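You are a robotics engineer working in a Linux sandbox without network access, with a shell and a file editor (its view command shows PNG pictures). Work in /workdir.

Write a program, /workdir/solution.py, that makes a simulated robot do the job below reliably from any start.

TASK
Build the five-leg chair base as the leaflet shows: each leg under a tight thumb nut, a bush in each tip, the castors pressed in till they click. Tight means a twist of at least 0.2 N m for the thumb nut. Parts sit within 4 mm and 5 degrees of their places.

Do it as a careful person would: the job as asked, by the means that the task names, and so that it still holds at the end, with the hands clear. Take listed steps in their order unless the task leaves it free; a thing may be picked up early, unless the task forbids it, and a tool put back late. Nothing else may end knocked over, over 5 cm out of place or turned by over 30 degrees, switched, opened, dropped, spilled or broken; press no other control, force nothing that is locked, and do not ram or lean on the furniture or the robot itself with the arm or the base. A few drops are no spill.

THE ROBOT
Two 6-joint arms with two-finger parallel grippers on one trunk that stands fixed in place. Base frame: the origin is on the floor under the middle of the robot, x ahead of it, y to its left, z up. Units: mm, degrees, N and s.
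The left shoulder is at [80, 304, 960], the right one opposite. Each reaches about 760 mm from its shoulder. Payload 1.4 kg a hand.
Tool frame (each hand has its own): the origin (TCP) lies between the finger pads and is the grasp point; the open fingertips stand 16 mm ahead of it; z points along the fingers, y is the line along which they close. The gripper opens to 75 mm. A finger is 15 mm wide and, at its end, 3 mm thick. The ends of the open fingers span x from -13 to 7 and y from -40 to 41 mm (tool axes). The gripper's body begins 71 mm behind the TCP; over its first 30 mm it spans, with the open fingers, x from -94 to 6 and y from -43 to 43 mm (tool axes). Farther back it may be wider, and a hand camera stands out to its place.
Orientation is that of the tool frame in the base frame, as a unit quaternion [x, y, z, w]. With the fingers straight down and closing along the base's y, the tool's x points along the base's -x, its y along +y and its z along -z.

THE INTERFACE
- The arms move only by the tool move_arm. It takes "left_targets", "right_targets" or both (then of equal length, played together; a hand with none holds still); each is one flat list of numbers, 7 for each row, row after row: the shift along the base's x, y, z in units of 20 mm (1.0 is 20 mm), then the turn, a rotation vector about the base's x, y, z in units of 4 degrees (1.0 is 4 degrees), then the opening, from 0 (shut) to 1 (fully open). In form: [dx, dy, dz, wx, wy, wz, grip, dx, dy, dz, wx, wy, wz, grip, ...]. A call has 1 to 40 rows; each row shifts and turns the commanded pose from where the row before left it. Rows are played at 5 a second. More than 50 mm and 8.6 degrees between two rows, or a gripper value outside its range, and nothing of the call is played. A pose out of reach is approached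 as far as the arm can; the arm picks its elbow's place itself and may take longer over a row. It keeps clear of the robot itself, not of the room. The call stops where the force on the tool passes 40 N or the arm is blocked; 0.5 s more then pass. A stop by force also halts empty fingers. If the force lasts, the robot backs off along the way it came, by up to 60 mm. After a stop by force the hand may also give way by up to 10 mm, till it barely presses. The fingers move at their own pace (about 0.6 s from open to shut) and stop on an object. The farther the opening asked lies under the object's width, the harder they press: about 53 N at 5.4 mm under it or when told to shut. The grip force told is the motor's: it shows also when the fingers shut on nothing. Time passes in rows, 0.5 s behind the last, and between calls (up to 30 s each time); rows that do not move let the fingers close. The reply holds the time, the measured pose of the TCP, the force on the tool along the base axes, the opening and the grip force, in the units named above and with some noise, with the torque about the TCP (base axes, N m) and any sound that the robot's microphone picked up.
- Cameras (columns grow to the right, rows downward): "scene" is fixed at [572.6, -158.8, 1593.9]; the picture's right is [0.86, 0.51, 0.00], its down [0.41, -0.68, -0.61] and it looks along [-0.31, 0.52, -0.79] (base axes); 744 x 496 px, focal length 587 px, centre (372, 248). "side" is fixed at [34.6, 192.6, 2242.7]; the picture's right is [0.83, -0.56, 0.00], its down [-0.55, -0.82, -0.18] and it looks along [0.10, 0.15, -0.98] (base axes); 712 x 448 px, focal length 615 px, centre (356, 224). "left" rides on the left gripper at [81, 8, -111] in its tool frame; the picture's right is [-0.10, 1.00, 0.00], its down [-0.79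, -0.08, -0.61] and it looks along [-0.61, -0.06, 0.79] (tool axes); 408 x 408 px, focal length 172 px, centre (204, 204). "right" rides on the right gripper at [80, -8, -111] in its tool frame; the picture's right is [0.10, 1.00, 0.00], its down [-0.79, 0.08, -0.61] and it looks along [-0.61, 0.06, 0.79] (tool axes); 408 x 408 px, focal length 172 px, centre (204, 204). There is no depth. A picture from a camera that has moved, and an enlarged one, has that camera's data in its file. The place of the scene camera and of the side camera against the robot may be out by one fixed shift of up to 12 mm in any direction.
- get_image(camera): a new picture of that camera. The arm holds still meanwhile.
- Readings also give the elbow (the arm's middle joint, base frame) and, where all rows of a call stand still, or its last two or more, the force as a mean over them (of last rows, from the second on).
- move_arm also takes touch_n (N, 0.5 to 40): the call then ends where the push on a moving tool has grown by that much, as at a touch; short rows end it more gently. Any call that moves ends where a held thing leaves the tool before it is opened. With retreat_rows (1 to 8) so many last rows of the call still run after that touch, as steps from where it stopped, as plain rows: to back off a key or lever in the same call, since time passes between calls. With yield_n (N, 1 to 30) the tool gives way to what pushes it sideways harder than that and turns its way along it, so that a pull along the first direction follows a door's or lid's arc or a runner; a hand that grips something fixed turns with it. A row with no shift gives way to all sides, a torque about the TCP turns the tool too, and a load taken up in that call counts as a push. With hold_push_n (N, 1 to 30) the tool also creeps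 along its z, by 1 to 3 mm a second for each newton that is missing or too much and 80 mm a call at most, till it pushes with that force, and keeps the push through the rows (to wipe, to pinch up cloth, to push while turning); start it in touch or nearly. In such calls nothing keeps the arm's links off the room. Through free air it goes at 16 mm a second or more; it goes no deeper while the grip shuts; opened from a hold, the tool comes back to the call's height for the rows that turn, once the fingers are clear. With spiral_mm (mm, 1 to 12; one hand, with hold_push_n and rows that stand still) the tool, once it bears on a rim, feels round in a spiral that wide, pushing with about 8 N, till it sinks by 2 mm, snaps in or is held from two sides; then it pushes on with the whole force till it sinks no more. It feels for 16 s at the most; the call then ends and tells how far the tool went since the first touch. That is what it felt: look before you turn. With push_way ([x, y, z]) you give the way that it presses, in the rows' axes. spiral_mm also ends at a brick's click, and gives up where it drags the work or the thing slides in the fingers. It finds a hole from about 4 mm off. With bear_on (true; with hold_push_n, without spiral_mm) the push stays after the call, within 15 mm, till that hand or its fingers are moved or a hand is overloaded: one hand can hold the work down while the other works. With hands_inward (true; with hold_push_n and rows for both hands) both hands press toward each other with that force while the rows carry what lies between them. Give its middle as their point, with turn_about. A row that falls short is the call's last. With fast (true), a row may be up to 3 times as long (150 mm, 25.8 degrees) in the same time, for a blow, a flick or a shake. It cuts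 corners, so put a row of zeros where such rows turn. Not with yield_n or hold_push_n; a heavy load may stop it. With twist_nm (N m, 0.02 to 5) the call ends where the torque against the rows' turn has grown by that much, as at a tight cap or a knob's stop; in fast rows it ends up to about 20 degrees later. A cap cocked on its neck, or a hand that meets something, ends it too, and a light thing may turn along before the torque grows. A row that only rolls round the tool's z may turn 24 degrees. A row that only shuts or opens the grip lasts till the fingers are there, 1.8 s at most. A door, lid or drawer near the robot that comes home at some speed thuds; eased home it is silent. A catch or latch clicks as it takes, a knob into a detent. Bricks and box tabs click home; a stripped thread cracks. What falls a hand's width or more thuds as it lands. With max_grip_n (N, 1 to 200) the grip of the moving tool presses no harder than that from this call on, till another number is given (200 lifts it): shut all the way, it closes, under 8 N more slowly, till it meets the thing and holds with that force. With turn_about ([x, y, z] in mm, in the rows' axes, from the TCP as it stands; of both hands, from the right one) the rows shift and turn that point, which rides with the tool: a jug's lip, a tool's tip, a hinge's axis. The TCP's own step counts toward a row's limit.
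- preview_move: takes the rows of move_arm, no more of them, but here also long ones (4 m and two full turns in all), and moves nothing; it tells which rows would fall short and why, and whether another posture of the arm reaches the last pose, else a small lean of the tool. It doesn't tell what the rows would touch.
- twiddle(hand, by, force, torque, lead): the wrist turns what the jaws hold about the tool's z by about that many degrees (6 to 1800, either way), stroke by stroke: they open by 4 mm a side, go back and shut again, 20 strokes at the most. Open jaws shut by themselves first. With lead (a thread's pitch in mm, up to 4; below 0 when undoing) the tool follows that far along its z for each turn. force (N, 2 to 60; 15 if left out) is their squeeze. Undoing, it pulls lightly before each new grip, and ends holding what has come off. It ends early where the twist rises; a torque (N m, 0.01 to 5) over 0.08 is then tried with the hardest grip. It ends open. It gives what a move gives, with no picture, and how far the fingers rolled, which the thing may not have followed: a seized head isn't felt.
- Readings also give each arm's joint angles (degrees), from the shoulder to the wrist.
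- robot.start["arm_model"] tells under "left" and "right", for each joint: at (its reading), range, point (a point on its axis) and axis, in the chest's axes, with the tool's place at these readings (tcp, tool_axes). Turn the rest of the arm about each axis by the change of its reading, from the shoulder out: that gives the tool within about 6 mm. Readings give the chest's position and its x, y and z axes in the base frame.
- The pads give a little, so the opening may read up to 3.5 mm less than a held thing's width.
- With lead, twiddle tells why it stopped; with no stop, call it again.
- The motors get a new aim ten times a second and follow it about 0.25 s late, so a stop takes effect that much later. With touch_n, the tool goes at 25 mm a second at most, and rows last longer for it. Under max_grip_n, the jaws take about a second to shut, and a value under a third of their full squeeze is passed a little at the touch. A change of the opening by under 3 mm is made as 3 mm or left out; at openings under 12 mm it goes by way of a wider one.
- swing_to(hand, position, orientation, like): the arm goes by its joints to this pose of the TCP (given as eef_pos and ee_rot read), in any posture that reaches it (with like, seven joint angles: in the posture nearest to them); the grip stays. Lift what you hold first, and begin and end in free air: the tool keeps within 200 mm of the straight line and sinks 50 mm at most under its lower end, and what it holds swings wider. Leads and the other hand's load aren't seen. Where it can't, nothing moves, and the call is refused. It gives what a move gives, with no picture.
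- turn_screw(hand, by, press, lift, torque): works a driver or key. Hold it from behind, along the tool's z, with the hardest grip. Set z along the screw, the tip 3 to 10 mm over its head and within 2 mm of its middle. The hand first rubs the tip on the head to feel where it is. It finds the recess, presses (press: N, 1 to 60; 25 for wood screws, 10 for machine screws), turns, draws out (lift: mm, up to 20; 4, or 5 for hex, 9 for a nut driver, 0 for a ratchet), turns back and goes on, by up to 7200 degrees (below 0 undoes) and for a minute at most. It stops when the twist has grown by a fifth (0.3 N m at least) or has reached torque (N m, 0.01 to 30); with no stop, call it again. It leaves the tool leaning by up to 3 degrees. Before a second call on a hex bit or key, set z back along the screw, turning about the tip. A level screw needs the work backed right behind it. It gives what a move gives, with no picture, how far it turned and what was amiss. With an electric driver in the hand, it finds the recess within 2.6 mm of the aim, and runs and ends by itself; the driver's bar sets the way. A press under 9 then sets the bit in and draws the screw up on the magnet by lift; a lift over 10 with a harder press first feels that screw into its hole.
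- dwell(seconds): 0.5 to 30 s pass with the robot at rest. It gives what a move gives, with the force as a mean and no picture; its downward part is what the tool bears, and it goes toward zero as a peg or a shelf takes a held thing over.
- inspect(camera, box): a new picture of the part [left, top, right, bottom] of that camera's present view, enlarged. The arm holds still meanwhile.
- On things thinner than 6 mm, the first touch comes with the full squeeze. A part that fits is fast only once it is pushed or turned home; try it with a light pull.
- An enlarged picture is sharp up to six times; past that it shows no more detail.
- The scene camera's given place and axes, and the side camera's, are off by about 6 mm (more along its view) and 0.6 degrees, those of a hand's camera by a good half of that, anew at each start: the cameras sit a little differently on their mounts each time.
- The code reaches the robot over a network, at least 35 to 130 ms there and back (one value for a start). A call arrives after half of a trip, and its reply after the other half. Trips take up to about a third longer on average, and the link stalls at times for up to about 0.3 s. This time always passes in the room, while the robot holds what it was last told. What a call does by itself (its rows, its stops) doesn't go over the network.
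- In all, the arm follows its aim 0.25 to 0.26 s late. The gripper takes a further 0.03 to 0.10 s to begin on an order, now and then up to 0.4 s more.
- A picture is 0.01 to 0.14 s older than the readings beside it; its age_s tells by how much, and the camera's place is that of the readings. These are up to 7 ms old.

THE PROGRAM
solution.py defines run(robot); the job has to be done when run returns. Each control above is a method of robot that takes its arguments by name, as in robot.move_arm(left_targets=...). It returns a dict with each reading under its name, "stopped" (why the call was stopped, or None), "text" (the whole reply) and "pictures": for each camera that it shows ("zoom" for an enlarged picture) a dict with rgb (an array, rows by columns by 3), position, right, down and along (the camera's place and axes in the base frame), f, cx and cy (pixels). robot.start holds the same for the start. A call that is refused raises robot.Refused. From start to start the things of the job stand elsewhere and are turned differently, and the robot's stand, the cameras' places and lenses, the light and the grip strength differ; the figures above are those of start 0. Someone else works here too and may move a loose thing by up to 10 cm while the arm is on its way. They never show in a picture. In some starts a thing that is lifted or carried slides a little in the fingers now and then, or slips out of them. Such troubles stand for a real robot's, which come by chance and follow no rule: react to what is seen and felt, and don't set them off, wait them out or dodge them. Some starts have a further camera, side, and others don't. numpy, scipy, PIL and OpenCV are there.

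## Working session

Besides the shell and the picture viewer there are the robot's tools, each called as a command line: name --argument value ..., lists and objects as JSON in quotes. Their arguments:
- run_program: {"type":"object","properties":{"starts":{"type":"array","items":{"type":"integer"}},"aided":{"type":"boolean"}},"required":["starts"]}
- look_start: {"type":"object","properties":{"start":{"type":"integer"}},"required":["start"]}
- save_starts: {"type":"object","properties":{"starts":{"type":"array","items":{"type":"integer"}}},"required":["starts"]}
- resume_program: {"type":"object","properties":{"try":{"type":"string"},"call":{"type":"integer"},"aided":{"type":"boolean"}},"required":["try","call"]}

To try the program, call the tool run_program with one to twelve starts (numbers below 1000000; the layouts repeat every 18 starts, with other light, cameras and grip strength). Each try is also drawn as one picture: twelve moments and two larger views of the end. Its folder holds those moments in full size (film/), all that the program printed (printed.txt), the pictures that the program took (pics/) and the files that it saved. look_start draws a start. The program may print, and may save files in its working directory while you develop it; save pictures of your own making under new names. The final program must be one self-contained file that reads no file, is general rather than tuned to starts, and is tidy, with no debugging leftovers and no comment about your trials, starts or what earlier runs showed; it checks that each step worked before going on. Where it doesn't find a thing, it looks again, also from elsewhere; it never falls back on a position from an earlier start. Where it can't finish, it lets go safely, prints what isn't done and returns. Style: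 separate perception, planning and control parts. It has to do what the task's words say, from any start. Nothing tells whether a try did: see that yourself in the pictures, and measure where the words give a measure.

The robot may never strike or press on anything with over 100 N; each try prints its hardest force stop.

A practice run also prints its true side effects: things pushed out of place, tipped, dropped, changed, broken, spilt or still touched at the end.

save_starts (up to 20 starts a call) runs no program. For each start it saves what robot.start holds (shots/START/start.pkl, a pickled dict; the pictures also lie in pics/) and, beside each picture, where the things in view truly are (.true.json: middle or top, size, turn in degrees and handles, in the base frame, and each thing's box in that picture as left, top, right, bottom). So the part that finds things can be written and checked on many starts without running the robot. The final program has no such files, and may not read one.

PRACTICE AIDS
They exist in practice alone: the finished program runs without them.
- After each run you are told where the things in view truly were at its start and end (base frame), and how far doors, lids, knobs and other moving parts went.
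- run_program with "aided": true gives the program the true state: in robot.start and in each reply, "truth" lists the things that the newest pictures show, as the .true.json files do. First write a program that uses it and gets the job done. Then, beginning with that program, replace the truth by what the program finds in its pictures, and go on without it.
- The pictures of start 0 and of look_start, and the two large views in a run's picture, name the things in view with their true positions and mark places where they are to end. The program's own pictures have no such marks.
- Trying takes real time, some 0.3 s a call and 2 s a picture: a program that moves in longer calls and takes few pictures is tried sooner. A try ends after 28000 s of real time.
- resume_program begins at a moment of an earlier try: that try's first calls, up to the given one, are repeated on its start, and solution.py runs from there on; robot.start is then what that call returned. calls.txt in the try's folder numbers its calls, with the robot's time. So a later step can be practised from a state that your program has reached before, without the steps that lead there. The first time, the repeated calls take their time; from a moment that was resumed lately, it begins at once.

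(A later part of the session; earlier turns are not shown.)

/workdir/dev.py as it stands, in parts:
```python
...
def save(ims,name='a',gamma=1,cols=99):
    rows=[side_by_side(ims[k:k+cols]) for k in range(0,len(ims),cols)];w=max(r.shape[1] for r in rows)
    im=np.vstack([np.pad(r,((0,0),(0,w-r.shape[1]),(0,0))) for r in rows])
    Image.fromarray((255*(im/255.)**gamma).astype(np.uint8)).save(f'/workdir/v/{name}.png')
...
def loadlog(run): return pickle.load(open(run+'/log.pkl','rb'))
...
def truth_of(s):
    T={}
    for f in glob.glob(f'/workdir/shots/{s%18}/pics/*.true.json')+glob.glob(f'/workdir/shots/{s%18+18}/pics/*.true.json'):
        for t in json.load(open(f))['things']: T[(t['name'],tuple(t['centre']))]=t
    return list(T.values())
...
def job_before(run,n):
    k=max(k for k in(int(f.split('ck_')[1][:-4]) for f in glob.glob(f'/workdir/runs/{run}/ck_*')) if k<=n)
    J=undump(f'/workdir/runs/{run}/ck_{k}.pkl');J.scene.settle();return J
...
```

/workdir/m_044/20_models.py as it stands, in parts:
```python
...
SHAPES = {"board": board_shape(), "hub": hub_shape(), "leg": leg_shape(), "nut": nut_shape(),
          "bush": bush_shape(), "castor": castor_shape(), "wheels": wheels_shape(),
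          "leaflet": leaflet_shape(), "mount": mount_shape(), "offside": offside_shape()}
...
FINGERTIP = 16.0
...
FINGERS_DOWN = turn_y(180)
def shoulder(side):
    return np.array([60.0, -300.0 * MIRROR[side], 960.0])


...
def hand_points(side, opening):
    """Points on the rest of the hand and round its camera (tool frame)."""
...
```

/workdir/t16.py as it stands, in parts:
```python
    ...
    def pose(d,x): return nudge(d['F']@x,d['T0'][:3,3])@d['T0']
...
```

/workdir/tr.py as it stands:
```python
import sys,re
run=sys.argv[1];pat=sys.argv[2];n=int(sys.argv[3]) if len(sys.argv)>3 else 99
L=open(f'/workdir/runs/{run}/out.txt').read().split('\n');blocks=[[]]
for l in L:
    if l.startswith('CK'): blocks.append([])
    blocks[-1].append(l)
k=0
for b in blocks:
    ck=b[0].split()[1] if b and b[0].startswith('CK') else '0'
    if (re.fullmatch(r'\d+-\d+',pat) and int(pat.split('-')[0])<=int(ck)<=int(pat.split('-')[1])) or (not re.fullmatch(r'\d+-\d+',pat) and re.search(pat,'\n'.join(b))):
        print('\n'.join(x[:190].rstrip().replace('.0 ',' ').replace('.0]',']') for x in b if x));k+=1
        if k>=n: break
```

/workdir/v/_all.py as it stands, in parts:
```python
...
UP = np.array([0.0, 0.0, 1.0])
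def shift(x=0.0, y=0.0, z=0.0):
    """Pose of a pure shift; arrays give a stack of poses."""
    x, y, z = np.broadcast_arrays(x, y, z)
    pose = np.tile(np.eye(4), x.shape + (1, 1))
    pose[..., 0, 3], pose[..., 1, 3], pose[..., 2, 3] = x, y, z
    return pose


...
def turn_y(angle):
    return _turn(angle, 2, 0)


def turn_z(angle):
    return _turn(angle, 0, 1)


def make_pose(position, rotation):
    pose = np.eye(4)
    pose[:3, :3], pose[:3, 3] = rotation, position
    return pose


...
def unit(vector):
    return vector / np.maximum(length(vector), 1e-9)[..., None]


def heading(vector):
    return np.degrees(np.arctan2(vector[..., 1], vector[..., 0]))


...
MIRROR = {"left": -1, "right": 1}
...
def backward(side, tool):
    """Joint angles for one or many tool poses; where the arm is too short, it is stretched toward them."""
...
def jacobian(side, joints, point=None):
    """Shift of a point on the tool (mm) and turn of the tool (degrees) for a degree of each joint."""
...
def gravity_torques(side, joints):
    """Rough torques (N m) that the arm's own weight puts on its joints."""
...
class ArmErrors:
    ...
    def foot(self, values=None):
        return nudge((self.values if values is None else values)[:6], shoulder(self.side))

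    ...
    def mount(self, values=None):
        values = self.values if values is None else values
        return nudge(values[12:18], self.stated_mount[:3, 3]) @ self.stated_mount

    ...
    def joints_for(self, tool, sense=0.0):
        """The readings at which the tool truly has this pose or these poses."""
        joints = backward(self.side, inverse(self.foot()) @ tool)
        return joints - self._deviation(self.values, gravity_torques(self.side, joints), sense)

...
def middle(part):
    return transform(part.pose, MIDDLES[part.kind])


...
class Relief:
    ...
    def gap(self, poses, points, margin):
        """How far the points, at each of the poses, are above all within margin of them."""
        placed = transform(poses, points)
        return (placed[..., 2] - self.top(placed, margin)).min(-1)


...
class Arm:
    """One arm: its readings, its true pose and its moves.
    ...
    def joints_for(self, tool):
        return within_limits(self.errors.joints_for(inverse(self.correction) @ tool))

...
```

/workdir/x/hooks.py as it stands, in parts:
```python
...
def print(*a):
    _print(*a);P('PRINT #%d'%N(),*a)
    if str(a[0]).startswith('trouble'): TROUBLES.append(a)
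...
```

```bash
cd /workdir; sed -n 296,410p runs/044_start60/out.txt | cut -c1-175 | sed 's/\.0 / /g' | grep -v -E '^CK'
```

```text
  grasp w66.2/48.6 replan
MOVE Pick castor [ 507 -133  798] t73 149/0.71 c46 r t7 J5+0 J6+22 el61 op67
  recheck #1178 True 0.87 [49.6 -1.1 0.5 2.2 4.4 -179.6] 
  grasp w64.9/48.6 replan
MOVE Pick castor [ 507 -134  797] t75 164/0.87 c27 l t55 J5+39 J6+36 el63 op67
  recheck #1182 True 0.71 [-0.9 0.2 0.2 -0.1 -0.4 -0.2] 
  lower #1184 [1.8 -0 1.7] [0.2 0.2 -0.9]
  grasp w49.5/48.6 [1.8 0 -1 0 0.4 0.0]
  held #1188 0.56 [-1.1 -0.2 -1.2 0.4 0.4 -2.4] 
  dest 2 [293. 271. 795.] t0 l t19 J5+16 J6-76 el140
  held #1193 0.46 [1.2 -2.1 -1.2 1.8 -0.3 -0.2] 
  held #1197 0.48 [0.4 0 -0.4 0.2 0.4 0.4] 
  peck #1200 IN aside [0 0.0] at [-0.7 1.3 18.4] h 15.7 11.7 end [-0.7 0.9] Fz2 el140 [-0 -1.5 -0.9] [-0.3 -1 -0.6] [-0.7 1.3 -0.8]
  sink #1202 h-5.6 [-6.7 -1.2 -0.9 1.4 0.3] Fz4
  !! move_arm #1205 None ['heard: thud, thud']
  !! move_arm #1206 None ['heard: thud']
  occupant #1208 castor 2 0.32 NOT [0.1 -2.1 1.4 -0.8 -1.9 -179.9] 
PRINT #1208 trouble: the castor does not sit at its place
  occupant #1214 castor 2 0.19 NOT [0.1 -0.2 11.8 1.2 0.3 9.9] 
  occupant #1217 castor 2 0.23 NOT [0.8 0.2 7.9 0.2 -0.9 -84.9] 
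  occupant #1220 bush 2 0.77 home [-0.1 -0.1 0.3 0.1 0 0.0] 
survey #1229 1 missing [0, 0, 0, 1] weak ['nut [760 -38 743] t0 60/0.68']
survey #1238 1 missing [0, 0, 0, 1] weak ['nut [760 -38 743] t0 60/0.68']
MOVE Pick castor [733 -87 760] t46 115/0.74 c71 r t49 J5-11 J6-28 el38 op61
  recheck #1242 True 0.73 [0.3 -1.7 0.8 -1 -0.5 -0.1] 
  lower #1246 [4.6 -3.5 -2.1] [3.9 -3.4 -2.0] [2.7 -0.1 1.8] [1.9 -0.8 -0.2]
  grasp w50.4/50 [2.6 0 1 0 -3.6 0.0]
  held #1250 0.53 [-13 -9.7 -5.2 13.5 0 -28.1] 
  dest None [397.  -5. 759.] t47 r t54 J5-41 J6-57 el137
  held #1253 0.55 [-1 0.5 2.7 -0.7 -0.8 -0.0] 
  lower #1260 [24.1 20.9 -1.6] [21.1 19.3 -1.5] [18.4 17.4 -1.9] [16.1 15.5 -1.8] [13.9 13.4 -1.6] [14.6 11.7 -1.5] [10.1 8.9 -1.5]
PRINT #1260 trouble: the hand met something on its way down
  held #1265 0.58 [5.4 0.9 3.8 -2.7 14.4 -1.6] 
  dest None [389.  10. 766.] t90 r t30 J5+21 J6-106 el125
  held #1268 0.48 [-1.3 -0.2 -0.5 0.5 -3 0.2] 
  lower #1274 [4 -0.6 5.5] [3.2 0.2 5.5] [3.3 1.2 5.2] [2.1 0.5 4.9] [1.9 1.4 4.7] [1.4 1.2 4.7]
  recheck #1279 True 0.64 [-15.9 9.5 0.9 -2.8 2.4 27.8] 
survey #1288 1 missing [0, 0, 0, 1] weak ['nut [760 -38 743] t0 60/0.68']
survey #1297 1 missing [0, 0, 0, 1] weak ['nut [760 -38 743] t0 60/0.68']
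MOVE Pick castor [363 -12 766] t90 119/0.76 c47 l t30 J5+27 J6-72 el78 op68
  recheck #1301 True 0.82 [0.4 -0.2 1.2 -0.7 0.5 -0.5] 
  lower #1302 [1.3 -0.6 0.9]
  grasp w49.0/50 [-1.5 0 0.8 0 0.2 0.0]
  held #1306 0.81 [-1.4 0.1 -2.8 0.2 -3.7 -0.4] 
  dest None [353. 604. 766.] t15 l t58 J5+16 J6+28 el152
  held #1310 0.78 [-0.6 -0.1 1.2 -0.2 0 -0.2] 
  lower #1313 [-2.2 -1.6 -1.5] [-1.3 -1.6 -2.6] [-0.9 -0.7 -2.7]
  recheck #1318 False 0.82 [2.3 0 0 0 -0 2.0] 
PRINT #1318 trouble: the castor did not stay where it was put
survey #1330 1 missing [0, 0, 0, 1] weak ['nut [760 -38 743] t0 60/0.68']
survey #1339 1 missing [0, 0, 0, 1] weak ['nut [760 -38 743] t0 60/0.68']
MOVE Pick castor [324 612 768] t46 131/0.77 c18 l t46 J5-47 J6+102 el117 op67
  recheck #1342 True 0.90 [0.2 -1 0.2 -0.3 0.4 -0.1] 
  lower #1343 [-0.3 0.8 -0.4]
  grasp w48.3/48.6 [0.5 0 0.5 0 -0 0.0]
  held #1347 0.86 [0.7 0 -0.3 -0.3 0.5 -0.3] 
  dest 2 [294. 267. 795.] t0 l t1 J5-3 J6-102 el142
  held #1353 0.85 [1.1 0 -1 0.1 0.2 0.1] 
  peck #1356 IN aside [0 0.0] at [-1.3 1 22.2] h 15.2 10.7 end [-0.2 0.1] Fz3 el140 [-0.1 -0.1 -0.1] [-1.3 1 3.0]
  sink #1358 h2.3 [-0.2 -0 0.2 0.1 -0.1] Fz11
  occupant #1364 castor 2 0.82 NOT [-0.2 -0.3 2.8 0 0.3 49.7] 
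MOVE Pick castor [283 254 829] t0 155/0.82 c45 l t0 J5-2 J6+49 el133 op67
  lower #1368 [0 0.8 0.0]
  grasp w48.3/48.6 [1 0 0.4 -0 0.1 0.0]
  sink #1370 h2.2 [-0.5 0.1 -0 0.3 0.0] Fz7
  !! move_arm #1378 stopped in row 7 (left hand): the force on the tool passed its limit at 40 N (the readings are from after the stop); the commanded pose is now the measured
  !! move_arm #1380 stopped in row 7 (left hand): the force on the tool passed its limit at 45 N (the readings are from after the stop); the commanded pose is now the measured
  press [-9.3 0 -3.9] 9/838.8 14/837 21/835.7 27/834 32/831.2 38/827.1 6/828.8 0/829.9 6/822.9 2/824.2 -0/833.6
  occupant #1387 castor 2 0.74 home [-0.9 -0.6 2.1 0.1 -1.2 1.0] 
PRINT #1387 trouble: the castor does not sit at its place
  occupant #1393 castor 2 0.83 NOT [-0.3 -0.3 2.7 -0.4 -0.3 0.6] 
  occupant #1396 castor 2 0.74 NOT [-0.4 1.2 3.1 0.2 -0.2 1.0] 
survey #1405 1 missing [0, 0, 0, 1] weak ['nut [760 -38 743] t0 60/0.68']
survey #1414 1 missing [0, 0, 0, 1] weak ['nut [760 -38 743] t0 60/0.68']
MOVE Pick castor [276 267 829] t0 108/0.74 c1 l t0 J5-2 J6+6 el130 op67
  lower #1418 [0.5 0.5 0.1]
  grasp w48.3/48.6 [0.7 0 0.4 0 0.1 0.0]
  sink #1420 h2.4 [-2.5 1.6 0.3 -0.2 0.1] Fz8
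  !! move_arm #1426 stopped in row 7 (left hand): the force on the tool passed its limit at 40 N (the readings are from after the stop); the commanded pose is now the measured
  !! move_arm #1428 stopped in row 7 (left hand): the force on the tool passed its limit at 42 N (the readings are from after the stop); the commanded pose is now the measured
  !! move_arm #1430 stopped in row 7 (left hand): the force on the tool passed its limit at 47 N (the readings are from after the stop); the commanded pose is now the measured
  press [-10.6 1.2 -4.8] 10/842.4 15/840.7 23/839.5 28/836.2 34/835 7/837.5 2/839 4/831.3 2/832 4/825.4 2/826.6 -0/835.6
  occupant #1437 castor 2 0.78 home [-0.7 0.5 2.1 -0.3 -1.6 -1.0] 
PRINT #1437 trouble: the castor does not sit at its place
  occupant #1443 castor 2 0.81 NOT [-1 -0.4 2.6 -0.5 -1.4 -1.1] 
  occupant #1446 castor 2 0.75 NOT [-1 1.3 3.4 0.3 -1.5 -0.7] 
survey #1455 1 missing [0, 0, 0, 1] weak ['nut [760 -38 743] t0 60/0.68']
survey #1464 1 missing [0, 0, 0, 1] weak ['nut [760 -38 743] t0 60/0.68']
MOVE Pick castor [276 267 829] t2 109/0.75 c7 l t22 J5+1 J6+6 el150 op67
  lower #1468 [0.6 0.1 -0.4]
  grasp w48.3/48.6 [1.5 0 -0.6 -0 0.3 -0.0]
  sink #1471 h2.1 [-1.2 0.1 0.2 0.2 -0.1] Fz14
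  !! move_arm #1478 None ['heard: snap']
  !! move_arm #1479 stopped in row 6 (left hand): the force on the tool passed its limit at 51 N (the readings are from after the stop); the commanded pose is now the measured
  press [-2.8 -0.8 -8.6] 10/840.7 11/840.4 10/840.4 10/840.3 10/840.3 8/840.2 4/839.7 0/830.8 -1/830.6
  occupant #1485 castor 2 0.86 home [0.1 0 -0 0.3 -0.1 -0.8] 
  occupant #1488 castor 0 0.90 home [-0.1 1.5 0.5 0.8 1.1 1.2] 
  occupant #1491 castor 2 0.83 home [-0.2 -1.2 1.4 -0.3 -0.1 -1.1] 
  occupant #1494 castor 3 0.82 home [-0.9 -0.2 1.7 0.6 0.3 -0.2] 
  occupant #1497 castor 4 0.84 home [0.5 -0.8 1.5 -0.2 0.3 -0.7] 
PRINT #1498 not done: 1 of the 5 places lack their nut
PRINT #1498 not done: 1 of the 5 places lack their bush
PRINT #1498 not done: 1 of the 5 places lack their castor
END t3154 cpu976
```

```bash
cd /workdir; python - <<'E'
from dev import *
for s in (57,59,60,61,64,68):
    L=loadlog(f'runs/044_start{s}');seen={}
    out=[]
    for n,(name,k,r) in enumerate(L):
        for t in r.get('truth',[]) or []:
            c=t['centre']
            d=min(np.hypot(c[0]-60,c[1]-y) for y in(300,-300))
            key=(t['name'],round(c[0]/12),round(c[1]/12))
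            if d>660 and key not in seen and c[2]<800: seen[key]=1;out.append('%d:%s(%d,%d,%d) d%d'%(n,t['name'].split()[-1],*c,d))
    print(s,' '.join(out))
E
grep -n -E 'survey|Drag' runs/044_start60/out.txt | head -12 | cut -c1-170
```

```text
57 0:bush(756,-71,751) d732 1156:bush(723,-92,751) d694 1167:bush(731,-91,768) d702
59 0:bush(747,-195,751) d694
60 
61 0:bush(745,-28,751) d737 907:bush(714,-35,751) d705 908:bush(713,-35,751) d704
64 0:bush(759,-92,751) d729 961:bush(742,-118,750) d705 1003:bush(728,-133,751) d688 1013:bush(716,-175,751) d667
68 0:bush(750,-60,751) d730 0:bush(720,4,750) d723 829:bush(716,-84,751) d690 907:bush(720,9,750) d721 917:bush(729,9,750) d729 923:bush(711,19,750) d709
1:survey #110 8 missing [0, 0, 0, 0] weak ['nut [760 -39 743] t0 59/0.66', 'bush [336 -62 760] t0 77/0.68']
51:survey #238 1 missing [0, 0, 0, 0] weak ['nut [760 -39 743] t0 59/0.66', 'bush [336 -62 760] t0 77/0.68']
162:survey #751 8 missing [0, 0, 0, 0] weak ['nut [760 -38 743] t0 60/0.67']
167:survey #848 8 missing [0, 0, 0, 0] weak ['nut [760 -39 743] t0 60/0.66', 'castor [ 506 -133  797] t118 103/0.66']
172:survey #921 8 missing [0, 0, 0, 0] weak ['nut [760 -38 743] t0 60/0.68', 'castor [ 506 -133  797] t118 105/0.66']
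319:survey #1229 1 missing [0, 0, 0, 1] weak ['nut [760 -38 743] t0 60/0.68']
320:survey #1238 1 missing [0, 0, 0, 1] weak ['nut [760 -38 743] t0 60/0.68']
336:survey #1288 1 missing [0, 0, 0, 1] weak ['nut [760 -38 743] t0 60/0.68']
337:survey #1297 1 missing [0, 0, 0, 1] weak ['nut [760 -38 743] t0 60/0.68']
349:survey #1330 1 missing [0, 0, 0, 1] weak ['nut [760 -38 743] t0 60/0.68']
350:survey #1339 1 missing [0, 0, 0, 1] weak ['nut [760 -38 743] t0 60/0.68']
374:survey #1405 1 missing [0, 0, 0, 1] weak ['nut [760 -38 743] t0 60/0.68']
```

```bash
cd /workdir; python - <<'E'
from dev import *
for s in range(18):
    T=truth_of(s);out=[]
    for t in T:
        c=t['centre'];d=min(np.hypot(c[0]-60,c[1]-y) for y in(300,-300))
        if d>660 and any(k in t['name'] for k in('nut','bush','castor','leg')): out.append('%s(%d,%d,%d t%s) d%d'%(t['name'].split()[-1],*c,t.get('tilt'),d))
    print(s,' '.join(sorted(set(out))))
L=loadlog('runs/044_start60')
print([(t['name'],t['centre']) for t in L[0][2]['truth'] if 'nut' in t['name']])
E
cat tr.py >/dev/null; python tr.py 044_start60 740-930 | cut -c1-150 | head -30
```

```text
0 
1 bush(710,-40,750 t77) d700
2 bush(721,-126,751 t0) d683
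3 bush(756,-71,751 t0) d732
4 
5 bush(747,-195,751 t0) d694
6 
7 bush(745,-28,751 t0) d737
8 bush(684,-40,760 t0) d676 bush(719,-149,750 t77) d676
9 bush(671,-27,760 t0) d669
10 bush(759,-92,751 t0) d729
11 bush(726,-153,751 t0) d682
12 
13 bush(714,-100,750 t77) d683
14 bush(720,4,750 t77) d723 bush(750,-60,751 t0) d730
15 
16 bush(694,-83,760 t0) d670
17 bush(704,-16,751 t0) d703
[('thumb nut', [325.0, 0.0, 757.0]), ('thumb nut', [411.0, 16.0, 757.0]), ('thumb nut', [462.0, 4.0, 757.0])]
CK 751 t1682 cpu329
MOVE NoneType
  occupant #754 nut 1 0.17 home [-0.6 0.6 -1.2 -0.2 0 -0]
  occupant #757 nut 1 0.25 NOT [-0.7 -0.2 8.9 -0.1 -0.1 0]
survey #848 8 missing [0, 0, 0, 0] weak ['nut [760 -39 743] t0 60/0.66', 'castor [ 506 -133  797] t118 103/0.66']
CK 848 t1854 cpu575
MOVE NoneType
  occupant #851 nut 1 0.11 home [-0.1 0 0 0.1 -0.1 -0]
  occupant #854 nut 1 0.22 NOT [-0.8 -0.2 9.3 -0.2 -0.2 0]
survey #921 8 missing [0, 0, 0, 0] weak ['nut [760 -38 743] t0 60/0.68', 'castor [ 506 -133  797] t118 105/0.66']
CK 921 t2003 cpu799
MOVE NoneType
CK 921 t2003 cpu802
MOVE Pick bush [336 -61 760] t0 84/0.72 c0 l t0 J5-3 J6+92 el83 op42
  recheck #924 True 0.80 [0 -0.6 0 0 0 0]
  lower #925 [1.1 -0 0]
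  grasp w22.8/24.1 [1.6 0 0.3 0 0.1 0]
  held #929 0.79 [-0.9 -0.1 -0.4 -0.2 0.5 0]
  dest 2 [294. 267. 773.] t0 l t1 J5-1 J6+86 el143
  held #933 0.76 [0.5 0.1 -0.4 -0 0.6 0]
  peck #935 IN aside [0 0] at [-0.2 -0.3 13.8] h 9.7 end [-0.3 -0.2] Fz4 el143 [0.7 1.3 0.8] [-0.2 -0.3 -0.2]
  sink #937 h7.3 [0.1 0.9 0.1 -0 0.3] Fz13
  occupant #942 bush 2 0.85 home [-0.9 -0.7 2.3 0.4 -0.5 0]
```

```bash
cd /workdir; python - <<'E'
from dev import *
L=loadlog('runs/044_start60');seen={}
for n,(name,k,r) in enumerate(L):
    for t in r.get('truth',[]) or []:
        if 'nut' in t['name'] and t['centre'][2]<770:
            key=tuple(np.round(np.array(t['centre'])/6))
            seen.setdefault(key,[t['centre'],t['tilt'],n,n])[3]=n
for v in seen.values(): print(v)
print({t['name'] for _,_,r in L for t in r.get('truth',[]) or []})
J=job_before('044_start60',751)
print([(p.kind,middle(p).round(),round(p.support,2),round(p.merit)) for p in J.scene.loose])
E
ls runs/044_start60/film; ls runs/044_start60/pics | head -5
```

```text
[[325.0, 0.0, 757.0], 0, 0, 498]
[[411.0, 16.0, 757.0], 0, 0, 426]
[[462.0, 4.0, 757.0], 0, 0, 353]
{'braked castor', 'base leg', 'base hub', 'castor bush', 'thumb nut'}
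[('nut', array([760., -38., 743.]), np.float32(0.67), 60), ('castor', array([733., -87., 760.]), np.float32(0.74), 110), ('castor', array([ 583., -134.,  797.]), np.float32(0.76), 117), ('bush', array([ 670., -152.,  760.]), np.float32(0.77), 78), ('bush', array([564., -62., 760.]), np.float32(0.79), 90), ('bush', array([522., -74., 760.]), np.float32(0.76), 83), ('castor', array([ 506., -133.,  798.]), np.float32(0.71), 120), ('castor', array([ 431., -133.,  797.]), np.float32(0.81), 131), ('bush', array([440., -76., 760.]), np.float32(0.74), 63), ('castor', array([ 311., -192.,  766.]), np.float32(0.73), 103), ('bush', array([336., -62., 760.]), np.float32(0.73), 85)]
00_0s.png
01_60s.png
02_141s.png
03_274s.png
04_432s.png
05_675s.png
06_1034s.png
07_1287s.png
08_1591s.png
09_1993s.png
10_2590s.png
11_3155s.png
000_left.json
000_left.png
000_right.json
000_right.png
000_scene.json
```

View /workdir/runs/044_start60/film.png

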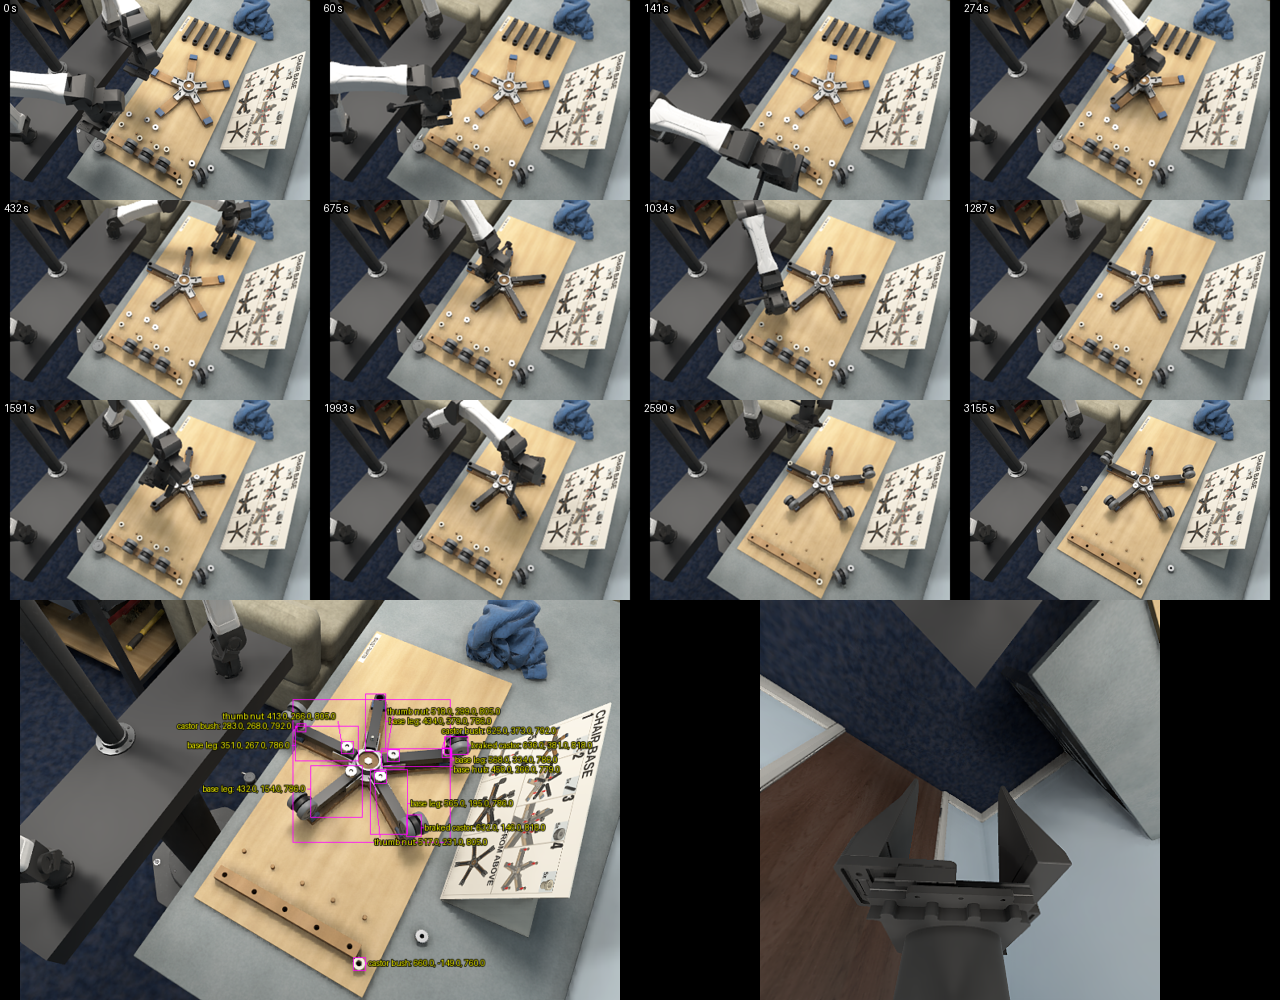

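```bash
cd /workdir; grep -n -E 'JOINT_LOW|JOINT_HIGH|STRETCHED|FINGERTIP' m/*.py | head -20; sed -n '/^def finger_points/,/^def arm_hulls/p' m/20_models.py; python - <<'E'
from dev import *
J=job_before('044_start60',751);arm=J.shop.arms['right'];S=J.scene
print(S.mount.pose[:3,3],arm.errors.foot()[:3,3])
p=S.loose[0];print(p.kind,p.pose.round(2));print(SHAPES['nut'].solids)
for tilt in (50,55,60,64,68,72,76):
    row=[]
    for z in (745,756):
        d=np.arange(700,800,1.0);away=unit(np.array([700,262,0.]))
        tips=shoulder('right')*[1,1,0]+d[:,None]*away+z*UP
        tools=shift(*tips.T)@turn_z(heading(away))@turn_y(-tilt)@turn_z(90)@FINGERS_DOWN@shift(0,0,-FINGERTIP)
        q=arm.errors.joints_for(tools)
        row.append([int(d[(q[:,2]>=e)].max()) for e in (30,24,20,16,14)])
    print(tilt,row,q[0].round(), S.ground.gap(tools[:1],hand_points('right',0),3).round(1))
E
```

```text
m/20_models.py:264:JOINT_LOW = np.array([-145.0, -85.0, 23.0, -87.0, 4.0, -117.0])     # the elbow is kept a little bent
m/20_models.py:265:JOINT_HIGH = np.array([145.0, 116.0, 172.0, 87.0, 176.0, 117.0])
m/20_models.py:266:STRETCHED = 36.0            # with the elbow straighter than this, friction reads as a large force
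m/20_models.py:269:FINGERTIP = 16.0
m/20_models.py:318:    too_straight = np.maximum(JOINT_LOW[2] - joints[..., 2:3], 0)
m/20_models.py:319:    return np.clip(joints + too_straight * [0, -0.49, 1, -0.51, 0, 0], JOINT_LOW, JOINT_HIGH)
m/50_space.py:61:    elbows = np.minimum(errors.joints_for(tools)[..., 2], min(errors.joints_for(tool)[2], STRETCHED))
m/55_grasps.py:53:    room = np.minimum(joints - JOINT_LOW, JOINT_HIGH - joints)
m/55_grasps.py:299:             @ shift(-Grasps.PAD_MIDDLE, -side * (3 + 0.16 * back), back - FINGERTIP))
m/60_control.py:148:        if stopped and again and self.joints[2] < STRETCHED:
m/75_skills.py:85:        way, tip = drag.tools[-1, :3, 3] - drag.tools[0, :3, 3], FINGERTIP * UP
def finger_points(opening):
    """Points on the fingers' ends, close enough together to test for collisions (tool frame)."""
    levels = np.array([16, 10, 3, -4, -12, -20, -28])
    heels, thicknesses = (np.interp(-levels, -np.array(FINGER_PROFILE)[:, 0], np.array(FINGER_PROFILE)[:, k])
                          for k in (1, 2))
    return np.array([(x, side * (opening / 2 + y), z) for z, heel, thickness in zip(levels, heels, thicknesses)
                     for x in np.linspace(FINGER_FRONT, heel, int((FINGER_FRONT - heel) / 14) + 2)
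                     for y in (0, thickness) for side in (-1, 1)])


def hand_points(side, opening):
    """Points on the rest of the hand and round its camera (tool frame)."""
    fingers = [(x, way * (opening / 2 + y), z) for z, heel, thickness in FINGER_PROFILE[2:4]
               for x in np.linspace(FINGER_FRONT, heel, 4) for y in (0, thickness) for way in (-1, 1)]
    body = itertools.product((-94, -60, -27, 7), (-46, 0, 46), (-66, -100))
    wrist = itertools.product((-85, -3), (-40, 40), (-150, -200))
    ball = unit(np.array([way for way in itertools.product((-1, 0, 1), repeat=3) if any(way)], float))
    return np.r_[fingers, list(body), list(wrist), [80, -8 * MIRROR[side], -111] + 15 * ball, [[45, 0, -111]]]


def arm_hulls(links):
[20.2  -4.1  -3.43] [16.65 -2.2  -4.02]
nut [[  1.     0.     0.   759.92]
 [  0.     1.     0.   -38.29]
 [  0.     0.     1.   732.48]
 [  0.     0.     0.     1.  ]]
[(array([[ 1.,  0.,  0.,  0.],
       [ 0.,  1.,  0.,  0.],
       [ 0.,  0.,  1., 11.],
       [ 0.,  0.,  0.,  1.]]), array([13.2, 13.2,  5. ]), True), (array([[1., 0., 0., 0.],
       [0., 1., 0., 0.],
       [0., 0., 1., 3.],
       [0., 0., 0., 1.]]), array([8.5, 8.5, 3. ]), True)]
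50 [[727, 730, 731, 732, 732], [727, 731, 732, 733, 733]] [ 25.  74.  55.   2.  93. -85.] [32.]
55 [[738, 741, 743, 744, 744], [740, 743, 744, 745, 745]] [ 25.  73.  62.  -9.  93. -86.] [23.9]
60 [[747, 751, 752, 753, 753], [749, 752, 754, 754, 755]] [ 25.  73.  67. -19.  93. -86.] [15.7]
64 [[753, 756, 758, 758, 758], [755, 758, 760, 760, 761]] [ 25.  74.  69. -27.  94. -86.] [9.1]
68 [[757, 760, 761, 762, 762], [759, 762, 764, 765, 765]] [ 26.  75.  71. -34.  94. -87.] [2.6]
72 [[759, 762, 763, 764, 764], [762, 765, 766, 767, 767]] [ 26.  77.  72. -40.  94. -87.] [-3.9]
76 [[759, 762, 763, 764, 764], [762, 765, 767, 767, 767]] [ 26.  79.  72. -47.  94. -87.] [-10.3]
```

```bash
cd /workdir; cat cmd.py | head -30; cat jl.py; cat m/25_errors.py; sed -n 255,322p m/20_models.py
```

```text
from dev import *
np.set_printoptions(precision=1,suppress=True,linewidth=250)
def commands(log,s='left'):
    r=log[0][2];C=make_pose(np.array(r[s+'_eef_pos']),Rotation.from_quat(r[s+'_ee_rot']).as_matrix());out=[C]
    for name,k,r in log[1:]:
        if name=='swing_to' and k['hand']==s and 'refused' not in r: C=make_pose(np.array(k['position']),Rotation.from_quat(k['orientation']).as_matrix())
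        if name=='move_arm' and s+'_targets' in k and 'refused' not in r:
            for row in np.reshape(k[s+'_targets'],(-1,7)): C=make_pose(C[:3,3]+row[:3]*20,Rotation.from_rotvec(np.radians(row[3:6]*4)).as_matrix()@C[:3,:3])
        out.append(C)
        if r.get('stopped') and 'measured' in r['stopped']: C=make_pose(np.array(r[s+'_eef_pos']),Rotation.from_quat(r[s+'_ee_rot']).as_matrix())
    return out
if __name__=='__main__':
    log=loadlog(glob.glob('runs/'+sys.argv[1]+'*')[0]);s=sys.argv[4] if len(sys.argv)>4 else 'left';C=commands(log,s)
    for n in range(int(sys.argv[2]),int(sys.argv[3])+1):
        name,k,r=log[n]
        if name not in('move_arm','swing_to'): continue
        q=np.delete(r[s+'_joint angles'],2);J=jacobian(s,q)
        tau=(J[:3].T@np.array(r[s+'_contact_force'])/1000+J[3:].T@np.array(r[s+'_moment'])/57.3*1)*57.3
        print(n,'q',q,'cmd-q',backward(s,C[n])-q,'tau',-tau,'F',np.array(r[s+'_contact_force']),'M',np.array(r[s+'_moment']))
import pickle,sys,numpy as np,glob
np.set_printoptions(precision=1,suppress=True,linewidth=250)
d=glob.glob('runs/'+sys.argv[1]+'*')[0];log=pickle.load(open(d+'/log.pkl','rb'));base=int(sys.argv[4]) if len(sys.argv)>4 else 0
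s=sys.argv[5] if len(sys.argv)>5 else 'left'
for n in range(int(sys.argv[2]),int(sys.argv[3])+1):
    name,k,r=log[n-base]
    if 'time_s' not in r or name in('get_image','inspect'): print(n,name);continue
    t=np.reshape(k.get(s+'_targets',np.zeros(7)),(-1,7))
    print(n,len(t),'d',(t[:,:6].sum(0)*[20,20,20,4,4,4]),'p',np.array(r[s+'_eef_pos']),'q',np.array(r[s+'_joint angles']),'F',np.round(r[s+'_contact_force']).astype(int),(r['stopped'] or '')[15:50])


class ArmErrors:
    """Where the tool and its camera truly are for given joint readings.

    The values are the shift and turn of the arm's foot, the offsets of the six
    joints, the shift and turn of the camera on its mount, and the sag of the big
    and of the small joints. A sense tells, from -1 to 1, which way each joint last moved.
    """

    LIKELY = np.r_[np.zeros(18), 0.05, 0.45]
    SPREAD = np.r_[[15.0] * 3, [0.7] * 3, [2.0] * 6, [3.5] * 3, [0.5] * 3, 0.03, 0.15]
    BACKLASH = np.array([0.12, 0.07, 0.04, 0.03, 0.08, 0.06])
    SCATTER = np.diag([0.7] * 3 + [0.12] * 3) ** 2

    def __init__(self, side, stated_mount):
        self.side, self.stated_mount = side, stated_mount
        self.values, self.covariance = self.LIKELY.copy(), np.diag(self.SPREAD ** 2)
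        self.sightings = []

    def foot(self, values=None):
        return nudge((self.values if values is None else values)[:6], shoulder(self.side))

    def _deviation(self, values, torques, sense):
        return values[6:12] + np.r_[0, values[[18, 18, 19, 19]], 0] * torques - self.BACKLASH * sense

    def mount(self, values=None):
        values = self.values if values is None else values
        return nudge(values[12:18], self.stated_mount[:3, 3]) @ self.stated_mount

    def links(self, joints, sense=0.0):
        true_joints = joints + self._deviation(self.values, gravity_torques(self.side, joints), sense)
        return self.foot() @ np.array(link_poses(self.side, true_joints))

    def joints_for(self, tool, sense=0.0):
        """The readings at which the tool truly has this pose or these poses."""
        joints = backward(self.side, inverse(self.foot()) @ tool)
        return joints - self._deviation(self.values, gravity_torques(self.side, joints), sense)

    def _cameras(self, values, joints, sense):
        """Camera poses for rows of readings; a row of NaN stands for the tool's own frame."""
        true_joints = joints + self._deviation(values, gravity_torques(self.side, joints), sense)
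        tools = self.foot(values) @ forward(self.side, true_joints)
        return np.where(np.isnan(tools[:, :1, 3:]), np.eye(4), tools) @ self.mount(values)

    def _slopes(self, joints, sense):
        cameras = self._cameras(self.values, joints, sense)
        slopes = [difference(self._cameras(self.values + step, joints, sense), cameras) / step.sum()
                  for step in np.diag(self.SPREAD) * 1e-3]
        return cameras, np.stack(slopes, -1)

    def camera_covariance(self, joints, sense):
        slopes = self._slopes(joints[None], sense[None])[1][0]
        return slopes @ self.covariance @ slopes.T + self.SCATTER

    def learn(self, joints, sense, camera_pose, covariance):
        """Takes in where the camera was found at these readings, and fits all sightings anew."""
        self.sightings.append((joints, sense, camera_pose, np.linalg.inv(4 * covariance + self.SCATTER)))
        joints, sense, found, weights = (np.array(column) for column in zip(*self.sightings))
        for turn in range(6):
            cameras, slopes = self._slopes(joints, sense)
            misses = difference(found, cameras)
            surprise = np.einsum("ni,nij,nj->n", misses, weights, misses)
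            trust = weights / (1 + (turn > 1) * surprise / 15)[:, None, None]
            self.covariance = np.linalg.inv(np.diag(self.SPREAD ** -2)
                                            + np.einsum("nia,nij,njb->ab", slopes, trust, slopes))
            self.values = self.values + self.covariance @ (
                np.einsum("nia,nij,nj->a", slopes, trust, misses) + (self.LIKELY - self.values) / self.SPREAD ** 2)
    def solids(self):
        return [(self.pose @ pose, half, is_round) for pose, half, is_round in self.shape.solids]


# =============================================================================
# Model of the arms
# =============================================================================

MIRROR = {"left": -1, "right": 1}
JOINT_LOW = np.array([-145.0, -85.0, 23.0, -87.0, 4.0, -117.0])     # the elbow is kept a little bent
JOINT_HIGH = np.array([145.0, 116.0, 172.0, 87.0, 176.0, 117.0])
STRETCHED = 36.0            # with the elbow straighter than this, friction reads as a large force
UPPER_ARM, FOREARM, WRIST_LINK = 264.0, (-60.0, 245.0), 74.0
WRIST_TO_TCP = np.array([44.0, 0.0, 166.3])
FINGERTIP = 16.0
FULL_OPENING = 75.0
FINGERS_DOWN = turn_y(180)


def shoulder(side):
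    return np.array([60.0, -300.0 * MIRROR[side], 960.0])


def link_poses(side, joints):
    """Poses of the six links and of the tool for one or many sets of joint angles."""
    q, mirror = np.moveaxis(np.asarray(joints, float), -1, 0), MIRROR[side]
    steps = [shift(*shoulder(side)) @ turn_z(mirror * q[0]),
             shift(20) @ turn_y(q[1]),
             shift(z=UPPER_ARM) @ turn_y(q[2]),
             shift(FOREARM[0], 0, FOREARM[1]) @ turn_y(q[3]),
             shift(z=WRIST_LINK) @ turn_x(mirror * (q[4] - 90)),
             turn_z(mirror * q[5]),
             shift(*WRIST_TO_TCP)]
    return list(itertools.accumulate(steps, np.matmul))


def forward(side, joints):
    return link_poses(side, joints)[-1]


def backward(side, tool):
    """Joint angles for one or many tool poses; where the arm is too short, it is stretched toward them."""
    mirror = MIRROR[side]
    wrist = transform(tool, -WRIST_TO_TCP) - shoulder(side)
    swing = heading(wrist)
    local = turn_z(-swing) @ tool
    lean = -np.degrees(np.arcsin(np.clip(local[..., 1, 2], -1, 1)))
    pitch = np.degrees(np.arctan2(local[..., 0, 2], local[..., 2, 2])) % 360
    roll = heading((inverse(turn_y(pitch) @ turn_x(lean)) @ local)[..., :3, 0])
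    out = length(wrist[..., :2]) - 20 - WRIST_LINK * np.sin(np.radians(pitch))
    up = wrist[..., 2] - WRIST_LINK * np.cos(np.radians(pitch))
    forearm = np.hypot(*FOREARM)
    cos = (out ** 2 + up ** 2 - UPPER_ARM ** 2 - forearm ** 2) / (2 * UPPER_ARM * forearm)
    bend = np.arccos(np.clip(cos, -1, 1))
    lift = np.degrees(np.arctan2(out, up)
                      - np.arctan2(forearm * np.sin(bend), UPPER_ARM + forearm * np.cos(bend)))
    elbow = np.degrees(bend + np.arctan2(-FOREARM[0], FOREARM[1]))
    return np.stack([mirror * swing, lift, elbow, pitch - lift - elbow,
                     90 + mirror * lean, mirror * roll], -1)


def within_limits(joints):
    """Joint angles that can be held and leave the tool as nearly as may be where these put it."""
    too_straight = np.maximum(JOINT_LOW[2] - joints[..., 2:3], 0)
    return np.clip(joints + too_straight * [0, -0.49, 1, -0.51, 0, 0], JOINT_LOW, JOINT_HIGH)


def joint_axes(side, links):
```

```bash
cd /workdir; python cmd.py 044_start64 846 877 left | cut -c1-200 | sed 's/  */ /g'
```

```text
846 q [-59.8 -3.4 97.8 75.5 89.1 -6.9] cmd-q [-0.2 -0.5 0.2 0.4 0.7 0.5] tau [-0.3 0.1 1.2 1.1 0.2 0. ] F [2.8 3.1 1.2] M [ 0. -0.1 -0. ]
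847 q [ 27.3 72.1 39.6 55.9 59.9 102.1] cmd-q [-0.1 1.3 -0.9 -0.4 -1.1 0.5] tau [-2.7 -1. -2.8 -2.8 0.7 0.7] F [-14.4 5.9 2.1] M [ 0.1 -0.1 -0. ]
850 q [ 27. 78. 36.6 54.4 59.2 102.2] cmd-q [ 0.4 0.6 0.6 -0.8 1.1 0.5] tau [ 1.1 1.1 0.9 0.5 -0.1 -0.2] F [3. 0. 1.2] M [0.1 0.1 0. ]
851 q [ 27. 79. 34.5 56. 58.7 102.1] cmd-q [ 0.5 0.5 0.6 -1.1 1.6 0.7] tau [-0.3 0.4 -0.6 -1. 0.4 0.3] F [-5. 3.5 2.7] M [-0. 0. -0.]
852 q [ 27. 80.1 32.4 57.6 58.3 101.9] cmd-q [ 0.4 0.3 0.4 -1.3 2. 0.9] tau [-0.1 0.3 -0.2 -0.5 0.2 0.2] F [-2.1 1.8 1.5] M [ 0. 0.1 -0.1]
853 q [ 27. 80.9 30. 58. 59.5 102.2] cmd-q [ 0.4 0.5 0.4 -0.3 0.8 0.5] tau [ 0.9 0.9 0.8 0.6 0. -0.1] F [ 3.1 -0.4 0.8] M [-0.1 0.1 -0.1]
854 q [ 27. 80.5 31.1 58. 59.1 102. ] cmd-q [ 0.4 -0.2 1.1 -1.1 1.2 0.8] tau [ 2.4 2.6 2.6 1.9 -0.3 -0.4] F [ 9.7 -2.5 1.6] M [ 0.1 0.1 -0. ]
855 q [ 27. 81.1 30. 58.8 58.9 102.1] cmd-q [ 0.5 -0.6 1.4 -1.3 1.4 0.7] tau [ 1.8 1.2 1.5 1.3 -0.3 -0.4] F [ 7.4 -2.1 -0.2] M [-0. 0.1 -0. ]
856 q [ 27.1 80.3 29.5 58.8 59.3 102.3] cmd-q [ 0.4 0.6 0.8 -0.6 1. 0.5] tau [-2.5 -1.3 -2.5 -2.7 0.8 0.8] F [-13.9 6.1 2.1] M [-0.1 -0.1 -0.1]
857 q [ 27. 80.8 28.2 59.4 59.3 102.3] cmd-q [ 0.1 -0.7 1.1 -0.6 0.1 0. ] tau [ 1.9 2. 2.6 2.4 -0.6 -0.6] F [12.2 -5.7 -0.3] M [ 0.2 0.1 -0. ]
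858 q [ 26.7 76. 30.5 63.2 59.2 101.9] cmd-q [-0.2 -1.8 0.3 -0.2 -0.3 -0.4] tau [-1.7 -2.2 -2.1 -1.4 0.1 0.3] F [-7.2 2. -2.3] M [-0. -0.1 0. ]
861 q [-18.1 66.3 38.3 64.9 63.3 107. ] cmd-q [-0.2 -1. -0.9 -0. 0.5 0.8] tau [ 0.4 -0.4 0.2 0.5 -0.1 -0.1] F [ 2.9 1.3 -1.2] M [-0.1 0. -0.1]
862 q [-17.9 68.2 40.8 59.4 63.2 107.5] cmd-q [ 0.4 1.1 0.2 -0.4 0.7 0.3] tau [ 1.3 1.7 1.4 0.8 0.1 -0.2] F [2.9 2.7 2.4] M [-0.1 0.1 -0.1]
865 q [-18. 71.6 34.4 62.6 63.1 106.9] cmd-q [ 0.3 0.5 0.8 -0.8 0.7 0.6] tau [ 1. 1.2 1.1 0.7 0. -0.2] F [3.1 2.2 1.5] M [-0.1 0. -0.1]
868 q [-18. 72.9 31.6 63.9 63.3 108. ] cmd-q [ 0.4 0.4 0.8 -0.7 0.7 0.3] tau [ 0.5 0.9 1.1 0.9 0. -0.2] F [4.4 1.5 0.7] M [-0.1 0. -0.1]
871 q [-18. 74.3 30.1 63.6 62.2 107.6] cmd-q [ 0.4 1. 0.2 -0.5 1.7 0.8] tau [-1.5 -0.6 -2.2 -2.7 0.6 0.7] F [-13.9 -4.1 2.1] M [-0.1 -0. -0.1]
872 q [-17.9 74. 30.9 62.8 62.2 108.4] cmd-q [ 0.6 1.7 -0.1 -0.5 2.6 0.5] tau [-0.2 0.7 -0.9 -1.8 0.5 0.5] F [-9.9 -1.3 3.6] M [-0.1 0. -0.1]
873 q [-18.1 75.1 28.6 64.3 62.3 107.5] cmd-q [ 0.3 0.7 0.6 -0.5 1.5 0.7] tau [-0.4 0.4 -0.8 -1.5 0.4 0.4] F [-8.5 -1.6 2.6] M [-0. -0. -0.1]
874 q [-18.1 75. 29. 63.7 62. 108.2] cmd-q [ 0.6 1.3 0.7 -0.8 2.8 0.5] tau [ 2.7 3.7 3.2 2.1 -0.2 -0.5] F [9.1 5.8 4.5] M [ 0. 0.2 -0.1]
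875 q [-18.5 72.2 29.9 68.7 61.2 106.6] cmd-q [ 0.7 3.4 -2.8 -2.6 2.6 1.5] tau [ 2.1 1.1 2.2 2.4 -0.5 -0.6] F [11.8 5. -0.4] M [0. 0.1 0. ]
876 q [-18.5 72.7 29.5 68.2 61.2 106.6] cmd-q [ 0. -0.8 0.2 0.5 0.1 0. ] tau [ 1.5 0.1 1.3 1.8 -0.4 -0.4] F [ 9.1 3.6 -1.8] M [-0. -0. 0.]
877 q [-18.4 75. 29.6 67.9 61.2 106.8] cmd-q [ 0.6 0.7 -2.6 -1.8 2.6 1.3] tau [ 1.7 0.7 1.9 2.2 -0.4 -0.6] F [11.2 4.2 -1.3] M [0. 0.1 0. ]
```

```bash
cd /workdir; cat > t43.py <<'E'
from dev import *
np.set_printoptions(precision=2,suppress=True,linewidth=250)
def commands(log,s):
    P_=lambda r:make_pose(np.array(r[s+'_eef_pos']),Rotation.from_quat(r[s+'_ee_rot']).as_matrix())
    C=P_(log[0][2]);out=[None]
    for name,k,r in log[1:]:
        path=[]
        if name=='swing_to' and k['hand']==s and 'refused' not in r: C=make_pose(np.array(k['position']),Rotation.from_quat(k['orientation']).as_matrix())
        if name=='move_arm' and s+'_targets' in k and 'refused' not in r:
            for row in np.reshape(k[s+'_targets'],(-1,7)):
                C=make_pose(C[:3,3]+row[:3]*20,Rotation.from_rotvec(np.radians(row[3:6]*4)).as_matrix()@C[:3,:3]);path.append(C)
        out.append(path)
        if r.get('stopped') and 'measured' in r['stopped']: C=P_(r)
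    return out
rows=[]
for st in (57,59,60,61,64,68):
    log=loadlog(f'runs/044_start{st}')
    for s in MIRROR:
        for n,path in enumerate(commands(log,s)):
            if not path or len(path)<12 or log[n][2].get('stopped'): continue
            Q=backward(s,np.array(path[-11:]));d=np.diff(Q,axis=0)
            if abs(d[-2:]).max()>1e-3 or abs(d[2:8]-d[2:8].mean(0)).max()>0.06 or not 0.1<d[4,1]<0.4 or d[4,0]<0.05: continue
            r=log[n][2];q=np.delete(r[s+'_joint angles'],2);sg=np.sign(d[4])
            lag=Arm.LAG+Arm.LAG_PER_LOAD*abs(gravity_torques(s,q))
            res=Q[-1]-q-Arm.BIAS-sg*lag
            rows.append(np.r_[st,s=='left',n,q,res,jacobian(s,q)[:3]@-res,r[s+'_finger_force'],d[4]*8])
A=np.array(rows);np.save('v/appr.npy',A)
for lo,hi in((20,33),(33,40),(40,47),(47,55),(55,70),(70,100),(100,170)):
    m=(A[:,5]>=lo)&(A[:,5]<hi)&(A[:,18]<10)
    print(lo,hi,m.sum(),'res',np.median(A[m,9:15],0),A[m,9:15].std(0),'xyz',np.median(A[m,15:18],0),A[m,15:18].std(0))
for st in (57,59,60,61,64,68):
  for l in(1,0):
    m=(A[:,0]==st)&(A[:,1]==l)&(A[:,18]<10)&(A[:,5]<50)
    if m.any(): print(st,l,m.sum(),np.median(A[m,9:15],0),'z',A[m,17].round(0)[:14])
E
python t43.py
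```

```text
20 33 0 res [nan nan nan nan nan nan] [nan nan nan nan nan nan] xyz [nan nan nan] [nan nan nan]
33 40 13 res [ 0.07 -0.   -0.21 -0.05  0.04 -0.02] [0.08 0.48 0.56 0.47 0.18 0.16] xyz [-1.26 -0.5  -1.62] [1.49 0.98 3.28]
40 47 17 res [ 0.12 -0.05 -0.03 -0.1   0.03  0.12] [0.08 0.18 0.37 0.26 0.14 0.13] xyz [-0.8  -0.28 -1.17] [1.78 1.31 2.1 ]
47 55 19 res [ 0.05 -0.1  -0.16  0.03 -0.05 -0.01] [0.08 0.23 0.32 0.26 0.14 0.13] xyz [-0.02 -0.22 -0.03] [1.59 1.18 2.16]
55 70 52 res [ 0.1   0.05  0.05 -0.05  0.01  0.01] [0.12 0.25 0.29 0.5  0.26 0.13] xyz [0.81 0.04 0.36] [0.91 0.96 2.5 ]
70 100 78 res [0.12 0.01 0.05 0.03 0.04 0.03] [0.08 0.15 0.23 0.26 0.18 0.15] xyz [ 0.67 -0.12  0.17] [0.85 0.98 0.9 ]
100 170 57 res [ 0.08 -0.05  0.14 -0.06 -0.04  0.02] [0.1  0.13 0.16 0.2  0.2  0.16] xyz [0.48 0.34 0.1 ] [0.81 0.77 0.6 ]
57 1 2 [ 0.12  0.17 -0.31  0.37  0.19  0.13] z [0. 1.]
57 0 1 [ 0.15  0.06  0.27 -0.17  0.25  0.19] z [2.]
59 1 4 [ 0.05  0.06 -0.13 -0.13  0.13  0.18] z [ 0. -2. -1.  2.]
59 0 1 [ 0.12  0.02 -0.85  0.16 -0.09  0.17] z [-4.]
60 1 6 [ 0.03  0.08 -0.22  0.22 -0.12  0.07] z [-2. -0. -3.  0.  0.  2.]
60 0 1 [ 0.24  0.49 -1.09  0.89  0.03  0.02] z [0.]
61 1 5 [ 0.22 -0.13  0.17 -0.1   0.01  0.15] z [-0. -2. -0.  1. -0.]
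61 0 2 [ 0.07  0.4  -0.69  0.38  0.01 -0.05] z [-1.  2.]
64 1 7 [ 0.02 -0.25 -0.05 -0.25  0.15 -0.09] z [-5.  1. -2. -9. -5. -3. -1.]
68 1 6 [ 0.1  -0.49  0.   -0.19 -0.04 -0.05] z [-1. -7. -5. -8. -4. -1.]
68 0 2 [ 0.17  0.07 -0.25 -0.33  0.12  0.04] z [-3. -0.]
numpy/_core/fromnumeric.py:3860: RuntimeWarning: Mean of empty slice.
  return _methods._mean(a, axis=axis, dtype=dtype,
numpy/_core/_methods.py:136: RuntimeWarning: invalid value encountered in divide
  ret = um.true_divide(
numpy/_core/_methods.py:222: RuntimeWarning: Degrees of freedom <= 0 for slice
  ret = _var(a, axis=axis, dtype=dtype, out=out, ddof=ddof,
numpy/_core/_methods.py:180: RuntimeWarning: invalid value encountered in divide
  arrmean = um.true_divide(arrmean, div, out=arrmean,
numpy/_core/_methods.py:211: RuntimeWarning: invalid value encountered in divide
  ret = um.true_divide(
```

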